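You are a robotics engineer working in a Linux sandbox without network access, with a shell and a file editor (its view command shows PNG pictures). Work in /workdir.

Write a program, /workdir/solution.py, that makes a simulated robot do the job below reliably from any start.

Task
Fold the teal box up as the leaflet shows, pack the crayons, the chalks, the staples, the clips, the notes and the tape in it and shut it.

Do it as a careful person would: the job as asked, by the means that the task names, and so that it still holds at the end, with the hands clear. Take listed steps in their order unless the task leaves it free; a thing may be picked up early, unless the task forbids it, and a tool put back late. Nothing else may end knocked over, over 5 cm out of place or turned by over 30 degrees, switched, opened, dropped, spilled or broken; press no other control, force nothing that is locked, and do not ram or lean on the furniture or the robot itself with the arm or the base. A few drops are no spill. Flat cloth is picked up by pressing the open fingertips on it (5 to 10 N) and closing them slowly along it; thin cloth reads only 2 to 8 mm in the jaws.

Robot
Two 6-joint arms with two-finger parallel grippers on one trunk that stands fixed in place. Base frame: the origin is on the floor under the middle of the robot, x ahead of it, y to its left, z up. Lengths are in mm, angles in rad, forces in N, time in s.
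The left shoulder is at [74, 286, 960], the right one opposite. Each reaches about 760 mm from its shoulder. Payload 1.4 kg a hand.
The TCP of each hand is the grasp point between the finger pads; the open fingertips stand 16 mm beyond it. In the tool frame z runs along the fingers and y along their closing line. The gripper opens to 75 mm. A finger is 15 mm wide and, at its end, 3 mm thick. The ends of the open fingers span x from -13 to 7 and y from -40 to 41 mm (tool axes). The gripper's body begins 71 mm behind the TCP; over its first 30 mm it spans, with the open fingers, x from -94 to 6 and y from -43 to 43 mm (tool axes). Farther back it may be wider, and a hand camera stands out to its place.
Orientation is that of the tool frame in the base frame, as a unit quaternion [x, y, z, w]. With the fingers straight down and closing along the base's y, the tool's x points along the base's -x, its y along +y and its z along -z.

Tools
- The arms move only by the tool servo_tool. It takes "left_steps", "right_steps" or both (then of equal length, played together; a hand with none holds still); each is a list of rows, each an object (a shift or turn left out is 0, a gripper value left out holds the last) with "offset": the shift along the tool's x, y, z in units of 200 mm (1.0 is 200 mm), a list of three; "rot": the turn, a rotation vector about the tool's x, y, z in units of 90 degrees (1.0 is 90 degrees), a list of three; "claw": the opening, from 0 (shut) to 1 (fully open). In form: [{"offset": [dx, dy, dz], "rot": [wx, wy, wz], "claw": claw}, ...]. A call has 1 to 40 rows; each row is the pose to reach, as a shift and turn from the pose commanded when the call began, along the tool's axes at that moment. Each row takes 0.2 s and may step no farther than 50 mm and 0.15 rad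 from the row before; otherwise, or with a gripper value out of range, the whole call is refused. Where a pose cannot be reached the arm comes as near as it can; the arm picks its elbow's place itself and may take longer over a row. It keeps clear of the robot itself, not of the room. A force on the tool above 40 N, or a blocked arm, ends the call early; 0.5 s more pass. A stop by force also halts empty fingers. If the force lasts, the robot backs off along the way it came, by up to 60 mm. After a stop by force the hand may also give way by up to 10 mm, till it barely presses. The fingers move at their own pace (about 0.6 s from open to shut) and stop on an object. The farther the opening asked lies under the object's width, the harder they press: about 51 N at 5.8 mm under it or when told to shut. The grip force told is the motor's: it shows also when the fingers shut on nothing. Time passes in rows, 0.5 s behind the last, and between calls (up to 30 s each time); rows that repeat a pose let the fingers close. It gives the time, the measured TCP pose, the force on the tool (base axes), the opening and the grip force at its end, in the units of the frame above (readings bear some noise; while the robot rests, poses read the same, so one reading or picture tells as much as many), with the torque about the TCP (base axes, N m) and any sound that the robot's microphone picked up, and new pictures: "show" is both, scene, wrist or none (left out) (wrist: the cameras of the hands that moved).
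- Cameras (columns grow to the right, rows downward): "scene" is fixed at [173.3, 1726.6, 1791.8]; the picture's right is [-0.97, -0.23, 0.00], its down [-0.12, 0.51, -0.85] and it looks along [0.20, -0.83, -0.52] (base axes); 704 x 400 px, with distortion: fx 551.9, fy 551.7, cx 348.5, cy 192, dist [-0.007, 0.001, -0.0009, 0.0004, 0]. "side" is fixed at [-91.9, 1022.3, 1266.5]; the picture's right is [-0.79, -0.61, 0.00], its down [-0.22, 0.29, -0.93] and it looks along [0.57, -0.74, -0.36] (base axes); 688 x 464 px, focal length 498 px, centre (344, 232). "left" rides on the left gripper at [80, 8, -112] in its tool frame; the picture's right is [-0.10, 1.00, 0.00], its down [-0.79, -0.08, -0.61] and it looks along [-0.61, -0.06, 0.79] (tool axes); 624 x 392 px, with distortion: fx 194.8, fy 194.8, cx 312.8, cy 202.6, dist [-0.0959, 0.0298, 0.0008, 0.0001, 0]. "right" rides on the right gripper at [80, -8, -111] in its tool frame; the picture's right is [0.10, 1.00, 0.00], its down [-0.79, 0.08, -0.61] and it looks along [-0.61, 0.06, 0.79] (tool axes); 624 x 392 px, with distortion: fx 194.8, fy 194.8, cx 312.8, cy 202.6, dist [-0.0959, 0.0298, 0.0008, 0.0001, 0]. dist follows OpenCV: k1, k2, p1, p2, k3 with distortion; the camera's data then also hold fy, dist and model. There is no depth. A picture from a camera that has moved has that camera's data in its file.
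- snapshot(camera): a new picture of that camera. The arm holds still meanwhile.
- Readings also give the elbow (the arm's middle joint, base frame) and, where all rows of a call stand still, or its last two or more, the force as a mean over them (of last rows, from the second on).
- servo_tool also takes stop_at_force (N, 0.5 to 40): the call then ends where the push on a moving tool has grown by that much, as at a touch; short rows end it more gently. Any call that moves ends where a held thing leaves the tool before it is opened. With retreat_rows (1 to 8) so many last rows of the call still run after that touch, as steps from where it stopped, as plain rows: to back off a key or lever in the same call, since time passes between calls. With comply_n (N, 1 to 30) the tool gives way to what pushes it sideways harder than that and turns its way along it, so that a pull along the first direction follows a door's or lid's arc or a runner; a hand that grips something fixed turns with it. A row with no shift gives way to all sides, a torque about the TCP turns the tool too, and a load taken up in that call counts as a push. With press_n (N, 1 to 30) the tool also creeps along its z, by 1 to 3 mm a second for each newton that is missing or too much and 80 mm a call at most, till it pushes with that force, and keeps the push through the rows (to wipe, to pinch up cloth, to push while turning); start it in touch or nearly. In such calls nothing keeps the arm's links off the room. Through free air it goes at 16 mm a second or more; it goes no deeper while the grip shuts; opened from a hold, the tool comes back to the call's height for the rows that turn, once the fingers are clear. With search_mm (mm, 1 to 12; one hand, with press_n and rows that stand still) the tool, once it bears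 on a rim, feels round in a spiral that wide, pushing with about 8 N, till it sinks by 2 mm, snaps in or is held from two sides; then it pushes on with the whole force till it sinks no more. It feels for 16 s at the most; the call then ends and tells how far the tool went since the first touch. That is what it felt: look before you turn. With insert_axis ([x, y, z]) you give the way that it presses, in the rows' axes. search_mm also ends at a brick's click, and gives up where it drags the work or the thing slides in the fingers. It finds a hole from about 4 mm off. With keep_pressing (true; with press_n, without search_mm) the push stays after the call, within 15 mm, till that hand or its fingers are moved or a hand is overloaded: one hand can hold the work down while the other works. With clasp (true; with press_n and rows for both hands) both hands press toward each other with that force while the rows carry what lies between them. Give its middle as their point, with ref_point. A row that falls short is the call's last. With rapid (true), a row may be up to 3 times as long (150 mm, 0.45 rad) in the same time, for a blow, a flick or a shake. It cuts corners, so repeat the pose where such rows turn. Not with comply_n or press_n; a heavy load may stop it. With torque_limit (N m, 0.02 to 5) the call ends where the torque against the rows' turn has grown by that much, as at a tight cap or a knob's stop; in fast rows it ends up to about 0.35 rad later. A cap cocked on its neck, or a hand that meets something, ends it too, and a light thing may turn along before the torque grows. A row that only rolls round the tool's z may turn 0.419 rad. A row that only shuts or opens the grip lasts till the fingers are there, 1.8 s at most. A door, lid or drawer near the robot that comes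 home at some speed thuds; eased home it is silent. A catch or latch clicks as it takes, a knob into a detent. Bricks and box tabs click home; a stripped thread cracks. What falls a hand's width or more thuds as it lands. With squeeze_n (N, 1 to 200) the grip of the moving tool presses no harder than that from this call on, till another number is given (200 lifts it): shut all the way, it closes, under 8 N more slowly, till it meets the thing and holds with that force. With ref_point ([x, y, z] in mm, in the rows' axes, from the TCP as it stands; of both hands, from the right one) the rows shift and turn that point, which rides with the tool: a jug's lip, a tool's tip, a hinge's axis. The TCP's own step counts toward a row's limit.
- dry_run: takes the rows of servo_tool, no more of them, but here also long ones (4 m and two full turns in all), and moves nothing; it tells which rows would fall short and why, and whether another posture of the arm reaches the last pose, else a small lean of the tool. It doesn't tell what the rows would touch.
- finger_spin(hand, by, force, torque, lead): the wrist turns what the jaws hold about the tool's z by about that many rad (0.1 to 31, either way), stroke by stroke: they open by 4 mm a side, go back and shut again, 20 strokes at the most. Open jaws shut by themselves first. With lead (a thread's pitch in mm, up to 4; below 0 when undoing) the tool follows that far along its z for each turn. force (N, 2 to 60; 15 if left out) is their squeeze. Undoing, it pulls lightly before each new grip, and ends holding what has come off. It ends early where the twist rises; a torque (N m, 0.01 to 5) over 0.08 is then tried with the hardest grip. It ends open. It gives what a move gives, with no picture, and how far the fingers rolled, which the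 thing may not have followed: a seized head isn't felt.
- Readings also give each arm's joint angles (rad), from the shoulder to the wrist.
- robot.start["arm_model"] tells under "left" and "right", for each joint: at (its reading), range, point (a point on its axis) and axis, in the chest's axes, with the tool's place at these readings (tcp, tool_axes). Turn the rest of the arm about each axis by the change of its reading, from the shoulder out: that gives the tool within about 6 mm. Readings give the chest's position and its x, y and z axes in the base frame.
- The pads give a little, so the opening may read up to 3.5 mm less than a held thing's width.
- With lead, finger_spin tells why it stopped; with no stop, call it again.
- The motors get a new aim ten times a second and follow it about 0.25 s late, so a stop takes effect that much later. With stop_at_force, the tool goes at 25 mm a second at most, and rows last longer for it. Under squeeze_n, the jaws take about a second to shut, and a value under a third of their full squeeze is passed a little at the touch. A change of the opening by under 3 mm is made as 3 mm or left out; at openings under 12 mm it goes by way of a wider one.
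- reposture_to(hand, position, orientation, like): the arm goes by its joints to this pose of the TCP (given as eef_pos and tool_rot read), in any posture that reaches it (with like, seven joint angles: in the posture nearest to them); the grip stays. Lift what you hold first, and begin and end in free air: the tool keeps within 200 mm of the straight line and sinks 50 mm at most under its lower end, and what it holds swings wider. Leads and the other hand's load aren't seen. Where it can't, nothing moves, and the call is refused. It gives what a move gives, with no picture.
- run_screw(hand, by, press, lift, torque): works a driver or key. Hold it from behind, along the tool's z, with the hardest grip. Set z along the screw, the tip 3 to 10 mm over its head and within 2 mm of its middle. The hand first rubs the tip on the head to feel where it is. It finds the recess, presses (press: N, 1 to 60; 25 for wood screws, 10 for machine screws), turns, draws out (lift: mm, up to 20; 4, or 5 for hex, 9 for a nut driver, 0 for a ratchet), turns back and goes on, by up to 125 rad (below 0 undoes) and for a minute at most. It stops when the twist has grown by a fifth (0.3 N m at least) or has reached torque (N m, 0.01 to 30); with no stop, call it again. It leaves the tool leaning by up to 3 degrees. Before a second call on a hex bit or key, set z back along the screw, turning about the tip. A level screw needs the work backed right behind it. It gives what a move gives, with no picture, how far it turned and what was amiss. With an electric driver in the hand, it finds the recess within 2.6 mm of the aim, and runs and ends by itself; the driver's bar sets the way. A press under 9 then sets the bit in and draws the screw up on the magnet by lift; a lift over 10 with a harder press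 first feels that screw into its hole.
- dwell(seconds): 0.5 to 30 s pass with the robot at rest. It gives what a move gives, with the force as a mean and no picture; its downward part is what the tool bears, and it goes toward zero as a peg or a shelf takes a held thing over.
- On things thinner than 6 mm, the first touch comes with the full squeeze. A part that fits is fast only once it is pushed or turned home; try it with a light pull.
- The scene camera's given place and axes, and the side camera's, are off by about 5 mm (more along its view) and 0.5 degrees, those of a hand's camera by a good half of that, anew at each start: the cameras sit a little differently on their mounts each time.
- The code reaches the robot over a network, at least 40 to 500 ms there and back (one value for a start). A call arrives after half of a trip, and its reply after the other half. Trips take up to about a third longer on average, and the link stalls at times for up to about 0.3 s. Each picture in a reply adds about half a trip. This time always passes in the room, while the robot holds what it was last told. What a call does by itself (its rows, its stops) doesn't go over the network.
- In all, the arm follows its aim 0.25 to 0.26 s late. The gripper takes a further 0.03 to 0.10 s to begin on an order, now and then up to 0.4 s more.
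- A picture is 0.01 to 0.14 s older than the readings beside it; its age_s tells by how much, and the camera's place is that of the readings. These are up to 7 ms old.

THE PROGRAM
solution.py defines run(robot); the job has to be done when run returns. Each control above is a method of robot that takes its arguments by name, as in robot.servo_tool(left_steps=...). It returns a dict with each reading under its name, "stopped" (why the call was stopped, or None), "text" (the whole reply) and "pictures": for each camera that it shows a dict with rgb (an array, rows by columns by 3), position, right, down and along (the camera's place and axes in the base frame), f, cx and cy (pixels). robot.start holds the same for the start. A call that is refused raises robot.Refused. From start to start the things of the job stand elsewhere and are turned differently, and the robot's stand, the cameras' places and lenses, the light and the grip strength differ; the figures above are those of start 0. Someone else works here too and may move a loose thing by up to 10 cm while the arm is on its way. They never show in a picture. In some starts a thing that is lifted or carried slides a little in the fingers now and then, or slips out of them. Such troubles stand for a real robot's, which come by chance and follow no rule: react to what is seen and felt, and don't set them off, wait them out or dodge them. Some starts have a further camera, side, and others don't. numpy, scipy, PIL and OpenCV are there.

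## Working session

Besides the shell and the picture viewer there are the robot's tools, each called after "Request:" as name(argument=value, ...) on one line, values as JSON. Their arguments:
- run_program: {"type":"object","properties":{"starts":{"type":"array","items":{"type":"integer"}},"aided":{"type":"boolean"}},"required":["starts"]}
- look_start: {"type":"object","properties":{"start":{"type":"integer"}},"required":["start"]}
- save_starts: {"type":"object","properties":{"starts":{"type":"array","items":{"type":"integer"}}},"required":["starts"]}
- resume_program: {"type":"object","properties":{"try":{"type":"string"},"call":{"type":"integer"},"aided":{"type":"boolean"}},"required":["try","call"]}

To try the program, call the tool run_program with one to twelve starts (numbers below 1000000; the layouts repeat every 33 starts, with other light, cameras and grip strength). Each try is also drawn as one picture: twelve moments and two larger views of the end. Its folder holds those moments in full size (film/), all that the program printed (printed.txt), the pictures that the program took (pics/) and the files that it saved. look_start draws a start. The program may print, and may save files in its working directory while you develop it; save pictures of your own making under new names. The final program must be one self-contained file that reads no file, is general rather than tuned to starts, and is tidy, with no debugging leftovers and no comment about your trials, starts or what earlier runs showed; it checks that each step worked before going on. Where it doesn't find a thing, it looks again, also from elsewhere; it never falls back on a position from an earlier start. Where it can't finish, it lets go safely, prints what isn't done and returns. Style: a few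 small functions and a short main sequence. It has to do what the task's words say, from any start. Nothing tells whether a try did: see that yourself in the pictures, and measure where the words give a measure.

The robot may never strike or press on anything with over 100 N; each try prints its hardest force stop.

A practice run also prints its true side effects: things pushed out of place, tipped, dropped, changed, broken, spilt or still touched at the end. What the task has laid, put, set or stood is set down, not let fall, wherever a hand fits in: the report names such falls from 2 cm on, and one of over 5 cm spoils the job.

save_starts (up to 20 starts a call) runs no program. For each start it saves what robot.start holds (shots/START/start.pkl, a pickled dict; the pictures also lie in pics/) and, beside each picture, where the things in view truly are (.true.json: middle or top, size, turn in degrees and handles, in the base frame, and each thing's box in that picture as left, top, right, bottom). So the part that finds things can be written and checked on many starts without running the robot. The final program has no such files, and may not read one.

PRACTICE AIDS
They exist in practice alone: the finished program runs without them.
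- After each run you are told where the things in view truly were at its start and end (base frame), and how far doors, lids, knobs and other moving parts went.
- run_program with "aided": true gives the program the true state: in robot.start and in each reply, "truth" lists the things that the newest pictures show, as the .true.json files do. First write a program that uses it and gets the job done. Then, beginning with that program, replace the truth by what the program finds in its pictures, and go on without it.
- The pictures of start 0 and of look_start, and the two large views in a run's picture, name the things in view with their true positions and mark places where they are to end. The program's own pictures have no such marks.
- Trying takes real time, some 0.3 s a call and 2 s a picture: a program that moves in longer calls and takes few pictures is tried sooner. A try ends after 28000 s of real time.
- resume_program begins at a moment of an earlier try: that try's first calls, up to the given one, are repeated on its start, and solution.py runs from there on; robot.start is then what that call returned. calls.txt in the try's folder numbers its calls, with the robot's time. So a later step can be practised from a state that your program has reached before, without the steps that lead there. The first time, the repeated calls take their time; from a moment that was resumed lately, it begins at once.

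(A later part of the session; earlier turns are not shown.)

```bash
cd /workdir; cat src/h_tray.py src/i_pack.py
```

```text
# ---------------------------------------------------------------- ears and walls

FINGERTIPS = np.array([(x, y, z) for xs, half, z in (((-7, 5), 3, 0), ((-28, 5), 8.7, -30)) for x in xs for y in (-half, half)])


def floor_points(rows):
    return np.array([(x, y, CARD) for x in (-55, 0, 55) for y in rows])


def behind_ear(job, name, hand, angle):
    """The pose in which the shut fingertips, turned like this hand, touch the back of an ear at this angle."""
    side, outward = PANELS[name][:2]
    ear = job.panel(name, {name: angle, side: 90})
    corners = FINGERTIPS @ hand[:3, :3].T
    middle = corners[:4].mean(0)
    depth = ((corners - middle) @ ear[:3, 2]).max()
    height = np.interp(angle, (0, 60), (9, 21))
    return shift(*apply(ear, (106.5 + height) * PANELS[side][1] + 113 * outward - depth * Z) - middle) @ hand


def ear_ways(job, name):
    """Hands for sweeping an ear.  They must touch it low down at first, or the side leans over and the ear jams."""
    ahead = job.panel(name, {name: 20, PANELS[name][0]: 90})[:3, 2]
    hands = np.array([pointing((0, 0, 0), heading(ahead) + yaw, pitch, roll)
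                      for yaw, pitch in ((0, 8), (0, 18), (-50, 26), (50, 26)) for roll in range(0, 360, 30)])
    reaches = spots_at(hands, FINGERTIPS) @ ahead
    hands = hands[reaches[:, :4].max(1) > reaches[:, 4:].max(1) + 1]
    poses = np.array([[behind_ear(job, name, hand, angle) for angle in (-70, 40, 145)] for hand in hands])
    free = clearance(poses, 0, job.raised([name])).min(1)
    rows = -PANELS[name][1][1] * np.array([-10, 35])
    return Ways(hands, poses, 40 * (1 + hands[:, 2, 2]) + 2 * np.maximum(5 - free, 0), floor_points([-40, 40]), floor_points(rows))


def fold_ear(job, name, later=()):
    """Sweep an ear in with the shut fingertips, while the other hand holds the floor."""
    def sweep(hand, end):
        start = job.angles[name]
        return [Aim(job.frame @ behind_ear(job, name, hand, angle), 0,
                    job.frame[:3, :3] @ job.panel(name, {name: angle})[:3, 2] * np.clip((angle - start) / 10, 0, 1.8))
                for angle in np.linspace(start - 24, end, 18)]

    def step():
        ways, end = ear_ways(job, name), next(ends)
        arrange(job, [ways, *later])
        arm, hand = choose(job, ways)
        hover(job, arm, inv(job.frame) @ sweep(hand, end)[0].pose, 0, 70)
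        aims = sweep(hand, end)
        hold_floor(job, arm, aims, ways.held)
        job.move(arm, aims + aims[-1:] * 2, step=15)
        trace(job, arm, f'ear {hand[:3, 2].round(1)} {hand[:3, 0].round(1)}')
        back = [Aim(job.frame @ behind_ear(job, name, hand, angle)) for angle in range(130, 49, -20)]
        job.move(arm, back + [Aim(shift(0, 0, 70) @ back[-1].pose)])
        lift_off(job, job.other(arm))

    ends = iter((143, 150, 157, 160, 160))
    require(work_on(job, name, 66, step, 5, 160), f'the {name} would not fold')


def tipped(wall, angle):
    """The tray's pose when tipped over a wall's hinge."""
    outward = PANELS[wall][1]
    return turn(np.cross(Z, outward), angle, 74 * outward)


def tip_ways(job, wall, most):
    outward = PANELS[wall][1]
    grips, penalties = side_grips(job, outward[1] * np.array([10, 25, 40]), 36)
    poses = np.array([tipped(wall, angle) for angle in np.linspace(0, most, 4)]) @ grips[:, None]
    beyond = job.raised()[(job.raised() @ outward > 120) | (job.raised()[:, 2] < 0)]
    penalties += 2 * np.maximum(18 - clearance(poses[:, -1], 0, beyond), 0) + 3 - grips[:, :3, 3] @ outward / 12
    return Ways(grips, poses, penalties, [(x, outward[1] * y, 0) for x in (-70, 70) for y in (0, 145)], down=9)


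def raise_wall(job, wall, most, later=()):
    """Take the tray by a side and tip it over a wall's hinge, so that the table bends the wall up."""
    def step():
        arrange(job, [tip_ways(job, wall, most), *later])
        arm, grip = choose(job, tip_ways(job, wall, most))
        grasp(job, arm, grip, 26, 200)
        route = [tipped(wall, angle) @ grip for angle in np.linspace(0, most, 13)]
        job.move(arm, job.aims(route + route[-1:] * 3, 0, 9))
        trace(job, arm, 'tip')
        job.move(arm, job.aims(route[::-2], 0, 2) + job.aims([grip]))
        release(job, arm, 34)

    require(work_on(job, wall, 22, step, 4), f'the {wall} would not rise')


# The front flap's way over the ears: the angles of its three creases, the hand's lean and gap, the push in and up.
ROLLING = [(90, 20, 9, 8, 55, 8, -6), (91, 45, 9, 8, 55, 6, -9), (91, 65, 9, 5, 55, 3, -10), (91, 88, 10, 0, 55, 0, -12),
           (91, 90, 25, 0, 44, -1, -16), (91, 85, 50, 0, 30, 0, -14), (91, 80, 80, 0, 14, 0, -10), (90, 90, 90, 0, 9, 0, -5)]
FLAP = ['front wall', 'wall top', 'inner wall']


def behind_flap(job, hand, wall, top, fold, lean, gap):
    """The pose with the inner fingertip behind the front flap's end, at these angles of its creases."""
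    flip, pitch = hand
    edge = apply(job.panel('inner wall', dict(zip(FLAP, (wall, top, fold)))), [-20 * flip, -169, 0])
    cos, sin = cos_sin(max(wall + top + fold, 100 - lean))
    tip = np.maximum(edge + 11 * np.array([0, cos, -sin]) - Y * 3 * (wall + top + fold < 190), [-np.inf, -np.inf, 0])
    return pointing(tip, 90, lean, 90 * flip) @ turn(Y, -pitch) @ shift(0, -flip * gap / 2, 0)


def astride(hand, rock=0):
    """The pose with the jaws deep down on both sides of the double wall."""
    flip, pitch = hand
    return pointing([-10 * flip, -68, 16], 90, 0, 90 * flip) @ turn(Y, -pitch) @ turn(Y, -rock, -15 * Z)


def roll_ways(job):
    hands = list(itertools.product((1, -1), (0, 10, 20)))
    poses = np.array([[behind_flap(job, hand, 30, 0, 0, 10, 55), behind_flap(job, hand, *ROLLING[0][:5]), astride(hand, -12),
                       astride(hand, 12), behind_flap(job, hand, *ROLLING[4][:5])] for hand in hands])
    return Ways(hands, poses, [10 - pitch / 2 for _, pitch in hands], floor_points([-74, 55]), floor_points([30, 55]), 16)


def top_ways():
    spots = np.array([turn(Y, tilt, np.array([0, -66, 50])) @ pointing([0, -66, 50], 90, 4, roll)
                      for tilt in range(-30, 31, 10) for roll in (0, 180)])
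    return Ways(spots, spots[:, None], 60 * (1 + spots[:, 2, 2]), floor_points([-74, 0]), down=22)


def rock_in(job, arm, hand):
    """Squeeze the double wall and rock it downward, so that its tabs find their slots."""
    job.move(arm, job.aims([astride(hand)] * 6, 0), squeeze_n=24)
    rocks = [astride(hand, rock) for rock in (0, 12, -12, 12, -12, 12, -12, 0) for _ in range(3)]
    job.move(arm, job.aims(rocks, 0, 21), step=10)
    trace(job, arm, 'rocked')
    job.move(arm, job.aims([astride(hand)] * 2) + job.aims([astride(hand)] * 4 + [shift(0, 0, 90) @ astride(hand)], 50),
             squeeze_n=200)


def roll_flap(job):
    """Roll the front flap over the ears with one finger and squeeze it shut against the other; tells whether it is."""
    def path():
        wall, top, fold = (job.angles[name] for name in FLAP)
        rows = [(wall, top, fold, 10, 55, -2, 0), (max(70, wall), top + 5, fold + 4, 10, 55, 4, -1)]
        rows += [row for row in ROLLING if sum(row[:3]) > sum(rows[1][:3])]
        return [Aim(job.frame @ behind_flap(job, hand, *row[:5]), row[4], job.frame[:3, :3] @ [0, *row[5:]]) for row in rows]

    arrange(job, [roll_ways(job), top_ways()])
    arm, hand = choose(job, roll_ways(job))
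    hover(job, arm, inv(job.frame) @ path()[0].pose, 55, 40)
    aims = path()
    hold_floor(job, arm, aims, floor_points([30, 55]))
    for part in (aims[:-7], aims[-7:-5], aims[-5:-4], aims[-4:-2], aims[-2:] + [aims[-1]._replace(gap=0)] * 4):
        job.move(arm, part + part[-1:], step=5, squeeze_n=200)
        trace(job, arm, 'roll')
    shut = 7 < arm.opening < 12
    job.move(arm, [Aim(None, 20 if shut else 55)] * 3 + job.aims([astride(hand) if shut else shift(0, 0, 90) @ astride(hand)]), step=8)
    lift_off(job, job.other(arm))
    if shut:
        job.angles.update(dict.fromkeys([*FLAP, *SIDES, 'left front ear', 'right front ear'], 90))
        rock_in(job, arm, hand)
    return shut


def lock_wall(job):
    """Make the double front wall and press it down till its tabs click home."""
    for attempt in range(6):
        if job.angles['inner wall'] != 90:
            if attempt:
                overview(job, job.left, {name: (0, 100) for name in FLAP})
            if not roll_flap(job):
                continue
        elif not job.clicks:
            arm, hand = choose(job, roll_ways(job))
            hover(job, arm, astride(hand), 40)
            job.move(arm, job.aims([astride(hand)]), step=8)
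            rock_in(job, arm, hand)
        mark(job)
        arrange(job, [top_ways()])
        arm, spot = choose(job, top_ways())
        hover(job, arm, spot, 0, 80)
        press(job, arm, spot, 0, 22)
        trace(job, arm, 'top')
        job.move(arm, job.aims([spot, shift(0, 0, 80) @ spot]))
        if job.clicks:
            return
    raise Failed('the front wall would not lock')
# ---------------------------------------------------------------- packing

def grips_on(name):
    """Grips across a thing's width, in its frame, with the lowest corner of the fingertips on what it stands on."""
    yaws = range(0, 360, {'tape': 45, 'notes': 90}.get(name, 180))
    hands = np.array([pointing((0, 0, 0), yaw, pitch) for yaw in yaws for pitch in range(-20, 51, 10)])
    tips = hands[:, :3, 2] * [8, 8, 0] - Z * spots_at(hands, FINGERTIPS[:4])[..., 2].min(1)[:, None]
    return np.array([shift(*tip) @ hand for tip, hand in zip(tips, hands)]), np.repeat(yaws, len(hands) // len(yaws))


def pack_ways(job, name):
    """The ways to take a thing from where it lies to its slot: the grip on it and its frame in the box."""
    (grips, yaws), frame, width = grips_on(name), job.things[name], THINGS[name].size[1]
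    others = [apply(inv(frame) @ job.things[other], corners_of(other)) for other in job.things if other != name]
    room = clearance(grips, width + 24, np.vstack([*others, -Z * 1e3]))
    fetching = [strain(np.minimum(arm.room(frame @ grips), arm.room(frame @ shift(0, 0, 60) @ grips)))
                + 3 * intrusion(job, frame @ grips) + 10 * np.maximum(8 - room, 0) + 15 * (1 + grips[:, 2, 2]) for arm in job.arms]
    options = [(grip, shift(*THINGS[name].slot) @ turn(Z, way - yaw)) for way in (90, -90) for grip, yaw in zip(grips, yaws)]
    poses = np.array([[shift(0, 0, height) @ slot @ grip for height in (2, 70)] for grip, slot in options])
    free = clearance(poses, width + 6, job.raised()).min(1)
    return Ways(options, poses, np.tile(fetching, 2) + 10 * np.maximum(4 - free, 0), floor_points([-60, 60]))


def level_of(job, frame):
    return BOARD if on_map(job.clearing, frame[None, :3, 3])[0] == 0 else TABLE


def seek(job, name):
    """Look for a thing all over the table."""
    for _ in range(2):
        frame = locate(survey(job), name, BOARD)
        if frame is not None:
            job.things[name] = frame
            return
    raise Failed(f'the {name} could not be found')


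def sight(job, arm, name, grip):
    """Hover over a thing, looking till it stays put; tells whether it is about where it was thought to be."""
    for _ in range(3):
        known = job.things[name]
        job.travel(arm, known @ shift(0, 0, 60) @ grip, JAWS)
        seen = locate([job.picture(arm)], name, level_of(job, known))
        if seen is None:
            seek(job, name)
            return False
        period = {'tape': 1, 'notes': 90}.get(name, 180)
        twist = (place_of(seen)[2] - place_of(known)[2] + period / 2) % period - period / 2
        job.things[name] = pose(known[:3, :3], seen[:3, 3]) @ turn(Z, twist)
        distance, angle = apart(known, job.things[name])
        if distance > 45 or angle > 20 or distance < 10:
            return distance < 10 and angle <= 20
    return False


def take(job, arm, name, grip):
    """Feel for what the thing stands on with the open fingertips, grip it and lift it; tells whether it is held."""
    width, spot = THINGS[name].size[1], job.things[name] @ grip
    job.move(arm, [Aim(shift(0, 0, 35) @ spot, min(width + 24, JAWS)), Aim(shift(0, 0, 10) @ spot)], step=12, squeeze_n=200)
    job.move(arm, [Aim(shift(0, 0, -7) @ spot, None, -2 * Z)], step=1.5)
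    spot = shift(0, 0, (arm.tip() - spot)[2, 3] + 4.5) @ spot
    trace(job, arm, f'touch {(arm.tip() - job.things[name] @ grip)[:3, 3]}')
    job.move(arm, [Aim(spot)] * 2 + [Aim(spot, 0)] * 6, squeeze_n=20)
    if abs(arm.opening + 1 - width) < 5:
        job.move(arm, [Aim(shift(0, 0, 30) @ spot)], step=8)
    return abs(arm.opening + 1 - width) < 5


def put(job, arm, name, grip, slot):
    """Set the held thing down in its slot; tells whether it was held all the way."""
    width = THINGS[name].size[1]
    hover(job, arm, slot @ grip, None, 70)
    if arm.opening < width - 8:
        return False
    job.move(arm, job.aims([shift(0, 0, 10) @ slot @ grip]), step=10)
    job.move(arm, job.aims([shift(0, 0, -3) @ slot @ grip], down=1.5), step=1.5)
    trace(job, arm, f'set {(job.local(arm) - slot @ grip)[:3, 3]}')
    here = shift(0, 0, (arm.tip() - arm.goal)[2, 3] + 1) @ arm.goal
    job.move(arm, [Aim(here, width + 7)] * 4 + [Aim(shift(0, 0, 70) @ here)], step=10, squeeze_n=200)
    return True


def is_packed(job, arm, name):
    """Whether the thing is seen lying in the box."""
    slot = THINGS[name].slot
    for height, roll in ((90, 0), (130, 50), (130, -50)):
        job.travel(arm, job.frame @ job.from_shoulder(arm, np.add(slot, Z * height), 10, roll), JAWS)
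        view = job.picture(arm)
        spots = [apply(inv(job.frame), view.on_plane(patch, TABLE + slot[2] + 18)) for patch in patches(view, name)]
        if any((abs(spot.mean(0))[:2] < [90, 55]).all() and np.ptp(spot, axis=0).max() > 25 for spot in spots):
            return True
    return False


def pack(job, name):
    """Fetch a thing and set it down in the box."""
    for _ in range(6):
        try:
            steps = [pack_ways(job, thing) for thing in job.things] + [lid_ways(job)]
            arrange(job, steps, 40, len(steps) if len(job.things) == len(THINGS) else 1)
            arm, (grip, slot) = choose(job, pack_ways(job, name))
            if not sight(job, arm, name, grip):
                continue
            if take(job, arm, name, grip):
                put(job, arm, name, shift(0, 0, 2.5) @ grip, slot)
            else:
                job.move(arm, [Aim(None, JAWS)] * 4, squeeze_n=200)
                continue
        except Stopped:
            recover(job)
        if is_packed(job, arm, name):
            del job.things[name]
            return mark(job)
    raise Failed(f'the {name} could not be packed')
```

```bash
cd /workdir; cat src/j_lid.py src/k_main.py src/z_dev.py; cat dbg.py; cat mk.py ed.py
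```

```text
# ---------------------------------------------------------------- the lid

AJAR = 68
LOWERING = [(60, 4, 35, 2, -0.3), (75, 6, 70, 3, 0.5), (88, 8, 70, 3.6, 1.5), (90, 15, 70, 4.5, 2.5), (90, 26, 70, 3.4, 2.8),
            (90, 40, 70, 2.4, 3), (90, 55, 70, 1.6, 3.4), (90, AJAR, 70, 1.2, 3.6)]
TUCKING = [([(-71, 75, 3, 1), (-66, 72, 6, 1), (-60, 72, 8, 0), (-58, 73, 12, 0)], AJAR, 10, 12),
           ([(-58, 62, 12, 0)], 75, 10, 18), ([(-59, 55, 12, 0)], 80, 10, 22), ([(-62, 55, 3, 0), (-75, 56, 0, 0)], 82, 4, 22)]


def on_lid(job, hand, wall, lid, gap):
    """The pose in which the leading finger of a hand turned like this touches the lid's outer face at these angles."""
    frame = job.panel('lid', {'back wall': wall, 'lid': lid})
    along, normal = frame[:3, 1], frame[:3, 2]
    slope = max(np.arctan2(-hand[:3, 2] @ normal, -hand[:3, 2] @ along) + 0.2, 0)
    tip = apply(frame, [0, 253 - 52 * np.cos(slope), -52 * np.sin(slope)])
    return shift(*tip + hand[:3, 1] * np.sign(hand[1, 1]) * (gap / 2 + 3)) @ hand


def at_upper_tip(point, hand, behind=17):
    """The pose with the upper fingertip at a point, and the gap that leaves the lower one so far behind it."""
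    up = hand[:3, 1] * np.sign(hand[2, 1])
    gap = behind / up[1]
    return shift(*point - up * gap / 2) @ hand, gap


def lid_ways(job):
    hands = [turn(Y, tilt) @ pointing((0, 0, 0), -90, 90 - AJAR, roll) for tilt in (-15, 0, 15) for roll in (-90, 90)]
    poses = np.array([[on_lid(job, hand, 25, 0, 0), on_lid(job, hand, 75, 6, 70), on_lid(job, hand, 90, AJAR, 70)] for hand in hands])
    pushers = [at_upper_tip(np.array([0, -62, 50]), pointing((0, 0, 0), 90 + yaw, 68, roll))[0]
               for yaw in (-20, -10, 0, 10, 20) for roll in (-90, 90)]
    return Ways(hands, poses, 60 * abs(poses[:, 0, 0, 2]) ** 2, floor_points([-60, 50]), np.array(pushers), 12)


def lid_aims(job, hand, rows):
    """Aims on the lid from rows of the wall's and the lid's angle, the gap, and the push forward and down."""
    return [Aim(job.frame @ on_lid(job, turn(X, max(lid - AJAR, 0)) @ hand, wall, lid, gap), gap,
                job.frame[:3, :3] @ [0, -forward, -down]) for wall, lid, gap, forward, down in rows]


def front_aims(job, jaws, rows):
    """Aims at the box's front from rows of the upper fingertip's y and z, and the push back and down."""
    spots = [at_upper_tip(np.array([0, y, z]), jaws) for y, z, _, _ in rows]
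    return [Aim(job.frame @ spot, gap, job.frame[:3, :3] @ [0, back, -down])
            for (spot, gap), (_, _, back, down) in zip(spots, rows)]


def lower_lid(job, arm, hand):
    """Bring the back wall up and the lid over till it is ajar, while the other hand holds the front; gives its turn."""
    wall, lid = job.angles['back wall'], job.angles['lid']
    rising = [(wall - 6, lid, 0, 0, 0), (wall + 10, lid + 1, 0, 0.5, -0.5)]
    rising += [(row[0], max(row[1], min(lid + row[0] - wall, AJAR)), *row[2:]) for row in LOWERING if row[0] > wall + 10]
    pusher = job.other(arm)
    obstacles = job.raised(FLAP, {'back wall': 90, 'lid': 55})
    jaws = pose(best_hold(job, arm, lid_aims(job, hand, rising), job.frame @ lid_ways(job).held, obstacles)[:3, :3])
    spot, gap = at_upper_tip(np.array([0, -71, 48]), turn(X, -10) @ jaws, 8)
    park(job, arm)
    hover(job, pusher, spot, gap)
    press(job, pusher, spot)
    job.move(pusher, [Aim(None, None, job.frame[:3, :3] @ [0, 6, -15])], step=3)
    job.travel(arm, lid_aims(job, hand, rising)[0].pose @ shift(0, 0, -60), 0)
    job.move(arm, lid_aims(job, hand, rising), step=12)
    job.move(arm, lid_aims(job, hand, [(90, AJAR, 70, 3, 10)]), step=6)
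    trace(job, arm, f'iron {(arm.tip() - arm.goal)[:3, 3] @ job.frame[:3, :3]}')
    job.move(pusher, job.aims([spot, shift(0, -8, 5) @ spot, shift(0, -40, 8) @ spot])
             + front_aims(job, jaws, [(-112, 105, 0, 0)]), step=15)
    return jaws


def tuck_in(job, arm, hand, jaws):
    """Bend the tuck in with the other hand's upper fingertip, lower the lid behind the front wall and press it home."""
    pusher = job.other(arm)
    job.move(pusher, front_aims(job, jaws, [(-86, 92, 0, 0), (-77, 79, 0, 0)]), step=10)
    for rows, lid, forward, down in TUCKING:
        job.play({pusher: pusher.line(front_aims(job, jaws, rows), 3),
                  arm: arm.line(lid_aims(job, hand, [(90, lid, 70, forward, down)]), 3)})
        trace(job, pusher, f'tuck {(pusher.tip() - pusher.goal)[:3, 3] @ job.frame[:3, :3]}')
    job.move(pusher, front_aims(job, jaws, [(-110, 65, 0, 0), (-120, 130, 0, 0)]), step=15)
    job.move(arm, lid_aims(job, hand, [(90, 88, 70, 3, 24)] + [(90, 94, 70, 3, 24)] * 4), step=3)
    trace(job, arm, 'home')
    job.move(arm, lid_aims(job, hand, [(90, 90, 70, 0, 0)]))
    job.move(arm, [Aim(shift(0, 0, 8) @ arm.goal), Aim(shift(0, 0, 160) @ arm.goal)], step=15)


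def shut_lid(job):
    """Shut the lid, and see that it stays down."""
    for _ in range(4):
        arrange(job, [lid_ways(job)])
        arm, hand = choose(job, lid_ways(job))
        try:
            tuck_in(job, arm, hand, lower_lid(job, arm, hand))
        except Stopped:
            recover(job)
        park(job, job.other(arm))
        job.wait(15)
        mark(job)
        if is_shut(job, arm):
            return
    raise Failed('the lid would not stay shut')


def is_shut(job, arm):
    """Whether the box is seen shut; if not, its angles are measured anew."""
    before = dict(job.angles)
    job.angles.update({'back wall': 90, 'lid': 90, 'tuck': 90})
    for height, roll in ((200, 0), (200, 50)):
        job.travel(arm, job.frame @ job.from_shoulder(arm, Z * height, 20, roll), JAWS)
        if measure(job, arm, job.picture(arm), {'lid': (30, 92)}) and job.angles['lid'] > 80:
            return True
    job.angles.update({'back wall': 45, 'lid': 40, 'tuck': before['tuck']})
    overview(job, arm, {'back wall': (20, 92), 'lid': (0, 80)})
    return False
# ---------------------------------------------------------------- the job

def get_bearings(job):
    """Find the blank, learn the arms' errors on it, map the table and find the things to pack."""
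    find_blank(job)
    if not any(calibrate(job) for _ in range(3)):
        raise Failed('the box could not be measured')
    views = survey(job)
    map_table(job, views)
    job.things = {name: locate(views, name, BOARD) for name in THINGS}
    for name in THINGS:
        if job.things[name] is None:
            seek(job, name)


def fold_sides(job):
    """Raise the side that is easier to reach, as a handle for moving the box, and crease both till they stand."""
    for attempt in range(4):
        sides = sorted(SIDES, key=lambda name: costs(job, crease_ways(job, name), job.frame[None]).min())
        if any(job.angles[name] > 50 for name in SIDES) or crease(job, sides[attempt % 2], 51, tries=4):
            break
    for name in sorted(SIDES, key=job.angles.get, reverse=True):
        crease(job, name, 85, tries=8)
        require(job.angles[name] > 80, f'the {name} would not stand')


def fold_front(job):
    for name in ('left front ear', 'right front ear'):
        fold_ear(job, name)
    raise_wall(job, 'front wall', 70, [roll_ways(job)])


def fold_back(job):
    for name in ('left back ear', 'right back ear'):
        fold_ear(job, name)
    for name, wanted, later in (('left wing', 91, ['right wing', 'tuck']), ('right wing', 91, ['tuck']), ('tuck', 62, [])):
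        crease(job, name, wanted, later)
        require(job.angles[name] > wanted - 7, f'the {name} would not fold')
    raise_wall(job, 'back wall', 80)


def pack_all(job):
    for name in sorted(job.things, key=lambda name: THINGS[name].slot[2]):
        pack(job, name)


def persist(job, step):
    """Do a step, taking it up again where a move was cut short."""
    for _ in range(4):
        try:
            return step(job)
        except (Stopped, job.robot.Refused):
            recover(job)
    raise Failed('the arms were stopped again and again')


def run(robot):
    job = Job(robot)
    steps = {'finding the box and the things': get_bearings, 'folding the sides': fold_sides,
             'raising the front': fold_front, 'locking the front wall': lock_wall,
             'folding the back and the flaps of the lid': fold_back, 'packing': pack_all, 'shutting the lid': shut_lid}
    try:
        for title in list(steps):
            persist(job, steps[title])
            del steps[title]
        print('The box is folded, packed and shut.')
    except Failed as trouble:
        print(f'Given up, as {trouble}. Not done: {"; ".join(steps)}.')
        recover(job)
    for arm in job.arms:
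        with contextlib.suppress(Stopped):
            park(job, arm)
def trace(*args):
    pass


def mark(*args):
    pass
from sol import *
import sol
np.set_printoptions(precision=1,suppress=True,linewidth=200)
def overlay(v,frame,angles,sc=1.5,text=''):
    im=np.ascontiguousarray(cv2.resize(np.clip(v.rgb*1.5*(.7+.3*v.clear[...,None]),0,255).astype(np.uint8),None,fx=sc,fy=sc,interpolation=cv2.INTER_CUBIC)[:,:,::-1])
    for u in visible_rim(v,inv(v.pose)@frame@panel_frames(angles))[2]: cv2.circle(im,tuple(np.int32(((u+.5)*sc-.5)*8)),8,(0,0,255),-1,cv2.LINE_AA,3)
    cv2.putText(im,text,(5,20),0,.7,(0,255,255),2); return im
import pickle,time,sys
class Proxy:
    """counts calls, keeps truth"""
    def __init__(s,rb,n=0,T=None): s.rb=rb; s.start=rb.start; s.Refused=rb.Refused; s.n=n; s.T=T or {}; s.fresh={}; s.note(rb.start)
    def note(s,r):
        s.r=r
        if r.get('truth'): s.fresh={t['name'].replace('teal box ',''):t for t in r['truth']}; s.T.update(s.fresh)
    def __getattr__(s,f):
        def call(**k):
            r=getattr(s.rb,f)(**k); s.n+=1; s.note(r)
            ex=[l for l in r['text'].split('\n') if l and not l.startswith(('left_','right_','chest','time_s','left joints','right joints','stops so far'))]
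            if f=='servo_tool' and (ex or r['stopped']): print('  !',s.n,[e[:150] for e in ex])
            return r
        return call
    def ang(s):
        b=s.fresh.get('teal box'); sh=lambda k:''.join(w[0] for w in k.split()) if ' ' in k else k
        return ' '.join(f"{sh(k)}:{t['now']:.0f}" for k,t in s.fresh.items() if abs(t.get('now',0))>=1)+(f" box {b['centre'][0]:.0f},{b['centre'][1]:.0f},{b['centre'][2]:.0f} {b['yaw']:.0f} t{b['tilt']:.0f}" if b else '')
View.__getstate__=lambda s:{k:v for k,v in s.__dict__.items() if k in('pose','focal','centre','dist','clear')}
Job.__getstate__=lambda s:{k:v for k,v in s.__dict__.items() if k!='robot'}
SH=lambda k:''.join(w[0] for w in k.split()) if ' ' in k else k
_fit=sol.fit_box; LAST={}
def fit_box_(*a,**k):
    r=_fit(*a,**k); LAST[id(r[0])]=r; return r
sol.fit_box=fit_box_
_measure=sol.measure
def measure_(job,arm,view,*a,**k):
    before=job.frame; LAST.clear(); res=_measure(job,arm,view,*a,**k); ok=res is not None; rb=job.robot; r=LAST.get(id(job.frame)) or list(LAST.values())[-1]
    p=arm.tip()[:3,3]; d=apply(job.frame@inv(before),p)-p
    if VERB[0] or not ok: print(f"{rb.n} see{arm.name[0]} {'ok' if ok else 'BAD'} {r[3]:.2f}/{np.divide(*Coverage(view,r[0],r[1]).mismatch(r[1])):.2f} d{d}",*[f'{SH(k)}:{v:.0f}' for k,v in r[1].items() if abs(v)>2],'|',rb.ang())
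    cv2.imwrite(f'k_{rb.n:03d}_{arm.name}.jpg',overlay(view,r[0],r[1],1,f'{rb.n} see')); pickle.dump((view.pose,np.packbits(view.clear),before,r,dict(rb.T),arm.tip()),open(f'm_{rb.n:03d}.pkl','wb'))
    return res
sol.measure=measure=measure_; VERB=[1]
def keep(rb,cam,tag):
    r=rb.snapshot(camera=cam); im=np.ascontiguousarray(np.clip(r['pictures'][cam]['rgb'][:,:,::-1]*1.5,0,255).astype(np.uint8)); cv2.putText(im,f'{rb.n} {tag}',(5,20),0,.7,(0,255,255),2); cv2.imwrite(f'k_{rb.n:03d}_{cam}.jpg',im)
def trace(job,arm,tag,cam=None):
    if job is None or arm is None: return print('  ',tag)
    rb=job.robot
    if tag.startswith(('choose','arrange')): return print('  ',arm.name,tag)
    if TRACE[0]: keep(rb,cam or arm.name,tag)
    print(rb.n,tag,arm.name[0],job.local(arm)[:3,3],'F',arm.force@job.frame[:3,:3],'o',arm.opening,rb.ang() if TRACE[0] else '')
sol.trace=trace; TRACE=[1]
def mark(job,tag=''):
    rb=job.robot; pickle.dump((job,rb.n,rb.T),open(f'st_{rb.n}.pkl','wb')); print(f'== {rb.n} {tag}')
sol.mark=mark
def begin(robot,src=None):
    if not src: return Job(Proxy(robot))
    job,n,T=pickle.load(open(f'/workdir/runs/{src[0]}/st_{src[1]}.pkl','rb')); job.robot=Proxy(robot,n,T)
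    if getattr(job,'airspace',None) is None: stub_map(job,283,(545,-195,40),(700,330))
    job.__dict__.setdefault('things',{}); job.__dict__.setdefault('packed',[])
    if type(robot).__name__=='Mock': robot.sync(job)
    return job

def lag(job,arm,tag=''):
    arm.note(job.robot.dwell(seconds=0.5)); a,b=arm.tip(),arm.tip(arm.joints); print(job.robot.n,'lag',tag,arm.name,(a-b)[:3,3],np.degrees(rotvec(a[:3,:3]@b[:3,:3].T)))

def stub_map(job,edge,board,leaf):
    g=np.dstack([*np.mgrid[:250,:350]*4+MAP_CORNER[:,None,None],np.zeros((250,350))])
    q=apply(inv(on_table(*board)),g); bad=(abs(q[...,0])<105)&(abs(q[...,1])<130)|(g[...,0]>leaf[0])&(g[...,1]>leaf[1])
    job.edge=edge; job.clearing=cv2.distanceTransform(np.uint8(~bad),cv2.DIST_L2,5)*4
    job.airspace=cv2.distanceTransform(np.uint8(~((g[...,0]>leaf[0])&(g[...,1]>leaf[1]))),cv2.DIST_L2,5)*4

def full(robot,src=None,steps=None):
    """whole job with a log file; prints a short summary"""
    import builtins,traceback,io
    out=sys.stdout; sys.stdout=log=open('log.txt','w',buffering=1); notes=[]; t0=time.time()
    def wrapstep(name):
        f=getattr(sol,name)
        def g(job,*a,**k):
            n=job.robot.n; print(f'#### {n} {name}',*[x for x in a if isinstance(x,str)]); r=f(job,*a,**k)
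            if name in TOP: notes.append(f'{name[:9]}:{job.robot.n}'); mark(job,name)
            return r
        setattr(sol,name,g)
    TOP=('get_bearings','fold_sides','fold_front','lock_wall','fold_back','pack_all','shut_lid')
    for name in TOP+('crease','fold_ear','raise_wall','pack','recover','seek','roll_flap','lower_lid'): wrapstep(name)
    try:
        if src or steps:
            job=begin(robot,src); job.__dict__.setdefault('clicks',0)
            for st in steps: sol.persist(job,getattr(sol,st) if isinstance(st,str) else st)
        else: sol.run(Proxy(robot))
    except Exception: traceback.print_exc(file=log)
    sys.stdout=out; log.close(); L=open('log.txt').read().split('\n')
    print(*notes,f'{time.time()-t0:.0f}s stops',sum('stopped in' in l for l in L),'BAD',sum(' BAD ' in l for l in L)); print(L[-2][:200])
import glob
open('/workdir/sol.py','w').write('\n\n'.join(open(f).read() for f in sorted(glob.glob('/workdir/src/[a-z]_*.py'))))
def sub(f,a,b,n=1):
    f='/workdir/src/'+f; s=open(f).read(); assert s.count(a)>=1,(f,a); assert n==0 or s.count(a)==1,('many',a); open(f,'w').write(s.replace(a,b))
def swap(f,start,end,new):
    f='/workdir/src/'+f; s=open(f).read(); a=s.index(start); b=s.index(end,a+1) if end else len(s); open(f,'w').write(s[:a]+new+s[b:])
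```

View /workdir/start0/pics/000_side.png

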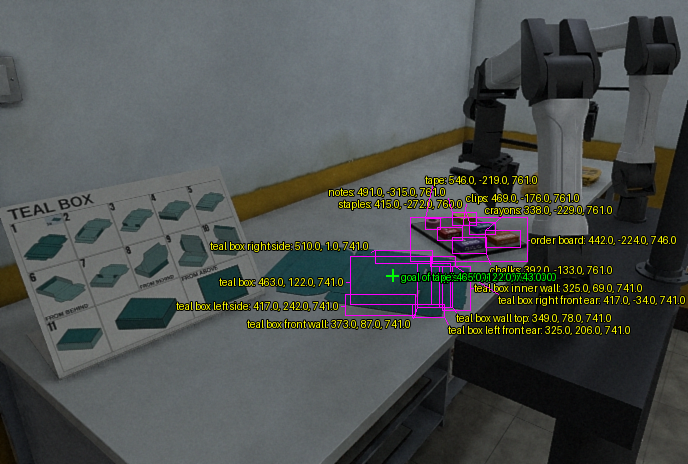

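```bash
cd /workdir; cat mock.py mockall.py; cat lg.py; ls runs | tail -20; ls v | head -50
```

```text
"""kinematic stand-in for smoke tests"""
from dbg import *
import dv,copy
class Mock:
    class Refused(Exception): pass
    def __init__(s,n,state=None):
        s.start=pickle.load(open(f'/workdir/shots/{n}/start.pkl','rb')); s.A={h:Arm(s.start,h) for h in ('left','right')}
        b=dv.truth(n)['teal box']; s.B=on_table(*b['centre'][:2],b['yaw']); s.ang={k:0 for k in NAMES}; s.start['truth']=list(dv.truth(n).values()); s.rows=0; s.rays=None
    def reply(s,pics={}):
        r={'text':'','stopped':None,'pictures':pics}
        for h,a in s.A.items():
            r.update({h+'_joint angles':np.insert(a.read,2,0),h+'_opening':a.opening,h+'_wrist_force':[0,0,0],h+'_torque':[0,0,0],h+'_gripper_force':0,h+'_eef_pos':a.command[:3,3],h+'_tool_rot':Rotation.from_matrix(a.command[:3,:3]).as_quat()})
        return r
    def servo_tool(s,left_steps=None,right_steps=None,**k):
        for h,R in (('left',left_steps),('right',right_steps)):
            if not R: continue
            a=s.A[h]; assert len(R)<=40; P=a.command; s.rows+=len(R)
            for r in R:
                T=a.command@pose(rot(np.array(r['rot'])*np.pi/2),np.array(r['offset'])*200); d,g=apart(P,T); assert d<=50 and g<=8.59,(d,g); assert 0<=r['claw']<=1; P=T; q=a.solve((P@shift(0,0,16))[None])[0][0]; a.read=np.clip(a.read,q-STICTION,q+STICTION)
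            a.command=P; a.opening=max(R[-1]['claw']*75,getattr(s,'width',2.5))
        return s.reply()
    def sync(s,job):
        s.job=job; s.B=job.frame; s.ang=dict(job.angles); s.A={a.name:copy.deepcopy(a) for a in job.arms}
    def reposture_to(s,**k): return s.reply()
    def dwell(s,seconds): return s.reply()
    def snapshot(s,camera):
        p=dict(s.start['pictures'][camera])
        if camera in s.A:
            a=s.A[camera]; T=a.tip()@a.mount; p.update(position=T[:3,3],right=T[:3,0],down=T[:3,1],along=T[:3,2])
        v=View(p); H,W=v.teal.shape; px=np.mgrid[:H:2,:W:2].reshape(2,-1).T[:,::-1]
        d,t=cast(inv(v.pose)@s.B@panel_frames(s.ang),v.rays(px)); im=np.where(t[:,None],[25,85,85],np.where(d[:,None]<1e8,[60,45,30],110)).reshape(H//2,W//2,3)
        p['rgb']=cv2.resize(im.astype(np.uint8),(W,H),interpolation=cv2.INTER_NEAREST); return {'text':'','stopped':None,'pictures':{camera:p}}
def oracle(job,arm,view,spans={},tilt=1):
    for k,sp in spans.items():
        a=job.angles[k]; job.angles[k]=-44 if sp[1]==8 else 78 if 'ear' in k else 45 if k in('back wall','lid') else 32 if k=='front wall' else 22 if a<8 else 65 if a<50 else 94
        if 'side' in k and job.angles[k]>80:
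            for e in ('front','back'): job.angles[k.split()[0]+f' {e} ear']=-44
    return True
def fast():
    import dbg
    sol.measure=dbg.measure=oracle; TRACE[0]=0; sol.Rig.picture=lambda s,a:None; sol.mark=dbg.mark=lambda *a:None
    sol.is_packed=lambda *a:True; sol.sight=lambda j,a,n,g:[j.travel(a,j.things[n]@shift(0,0,60)@g,75),setattr(j.robot.rb,'width',THINGS[n].size[1]-1)]; put=sol.put; sol.put=lambda j,*a:[put(j,*a),setattr(j.robot.rb,'width',2.5)]
if __name__=='__main__':
    fast()
    import solution,os; os.makedirs('/tmp/m',exist_ok=True); os.chdir('/tmp/m'); m=Mock(int(sys.argv[1])); solution.run(m); print('rows',m.rows)
"""planner check on layouts with the kinematic mock"""
from mock import *
import mock,io,contextlib,os
fast()
def prep(n):
    m=Mock(n); job=begin(m); job.frame=m.B; T=dv.truth(n)
    job.things={k:shift(*T[k]['centre'][:2],BOARD)@turn(Z,T[k]['yaw']) for k in THINGS if k in T}
    o=T.get('order board') or {'centre':np.mean([T[k]['centre'] for k in THINGS if k in T],0),'yaw':T['crayons']['yaw']}; v=View(m.start['pictures']['scene'])
    try: e=EDGES[n]
    except: map_table(job,[v]); e=job.edge
    stub_map(job,e,(*o['centre'][:2],o['yaw']),(e+345,250))
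    return m,job
EDGES={}
if __name__=='__main__':
  os.makedirs('/tmp/m',exist_ok=True); os.chdir('/tmp/m')
  for n in map(int,sys.argv[1:]):
    m,job=prep(n); out=[f'{n} e{job.edge:.0f} {place_of(job.frame).round()}']
    def tr(j,a,tag,*k):
        if tag.startswith('choose hold'): 
            w=tag.split(); h,wl,r=float(w[-5]),float(w[-3]),float(w[-1])
            if h<15 or wl<5 or r<0.05: out.append(f'HOLD({h:.0f},{wl:.0f},{r})')
        elif tag.startswith('choose way'): pass
        elif tag.startswith('choose'): out.append(a.name[0]+tag.split()[1])
        elif tag.startswith('arrange'): out.append('>'+','.join(tag.split('[')[1].replace(']','').split()))
    sol.trace=tr; sol.is_shut=lambda *a:True
    rk=sol.rock_in
    def rock(j,*a): j.clicks=2; rk(j,*a); j.robot.rb.width=2.5
    sol.rock_in=rock
    for st in (fold_sides,fold_front,lock_wall,fold_back,pack_all,shut_lid):
        out.append('|'); m.width=8.7 if st is lock_wall else 2.5; t0=time.process_time()
        try: st(job)
        except Exception as e:
            import traceback; out.append(traceback.format_exc()[-600:]); break
    sol.rock_in=rk
    print(*out,'rows',m.rows,flush=True)
"""lg.py RUN from to : compact view of a log"""
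import sys,re,glob
f=glob.glob(f'/workdir/runs/{sys.argv[1]}*/log.txt')[0]; a=int(sys.argv[2]) if len(sys.argv)>2 else 0; b=int(sys.argv[3]) if len(sys.argv)>3 else 9999; n=0; full=len(sys.argv)>4
for l in open(f):
    l=l.rstrip(); m=re.match(r'(?:== |#### |  ! )?(\d+) ',l)
    if m: n=int(m[1])
    if not a<=n<=b or l.startswith('== '): continue
    if ' see' in l and ' ok ' in l and not full:
        d=[float(x) for x in re.search(r'd\[(.*?)\]',l)[1].split()]
        est,tr=l.split(']')[1].split('|'); E=dict(x.split(':') for x in est.split()); T=dict(x.split(':') for x in tr.replace('llw','lw').replace('rlw','rw').replace('lf:','tuck:').split() if ':' in x)
        off=[f'{k}:{E.get(k,0)}/{v}' for k,v in T.items() if abs(float(E.get(k,0))-float(v))>5]
        l=f"{l.split(' d[')[0]} d{round(sum(x*x for x in d)**.5)} {' '.join(off)}"
    l=re.sub(r'\b\w+:(89|90|91)\b ?','',l) if not full else l
    l=l.replace('the force on the tool passed its limit at','F').replace('(the readings are from after the stop); the commanded pose is now the mea','')
    print(re.sub(r' +',' ',l)[:170])
075_start15
076_start15
077_start15
078_start15
079_start15
080_start15
081_start15
082_start15
083_start15
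084_start0
084_start1
084_start2
085_start0
085_start1
085_start4
085_start8
085_start9
086_start1
086_start2
086_start8
a.png
b.png
m0.png
m1.png
```

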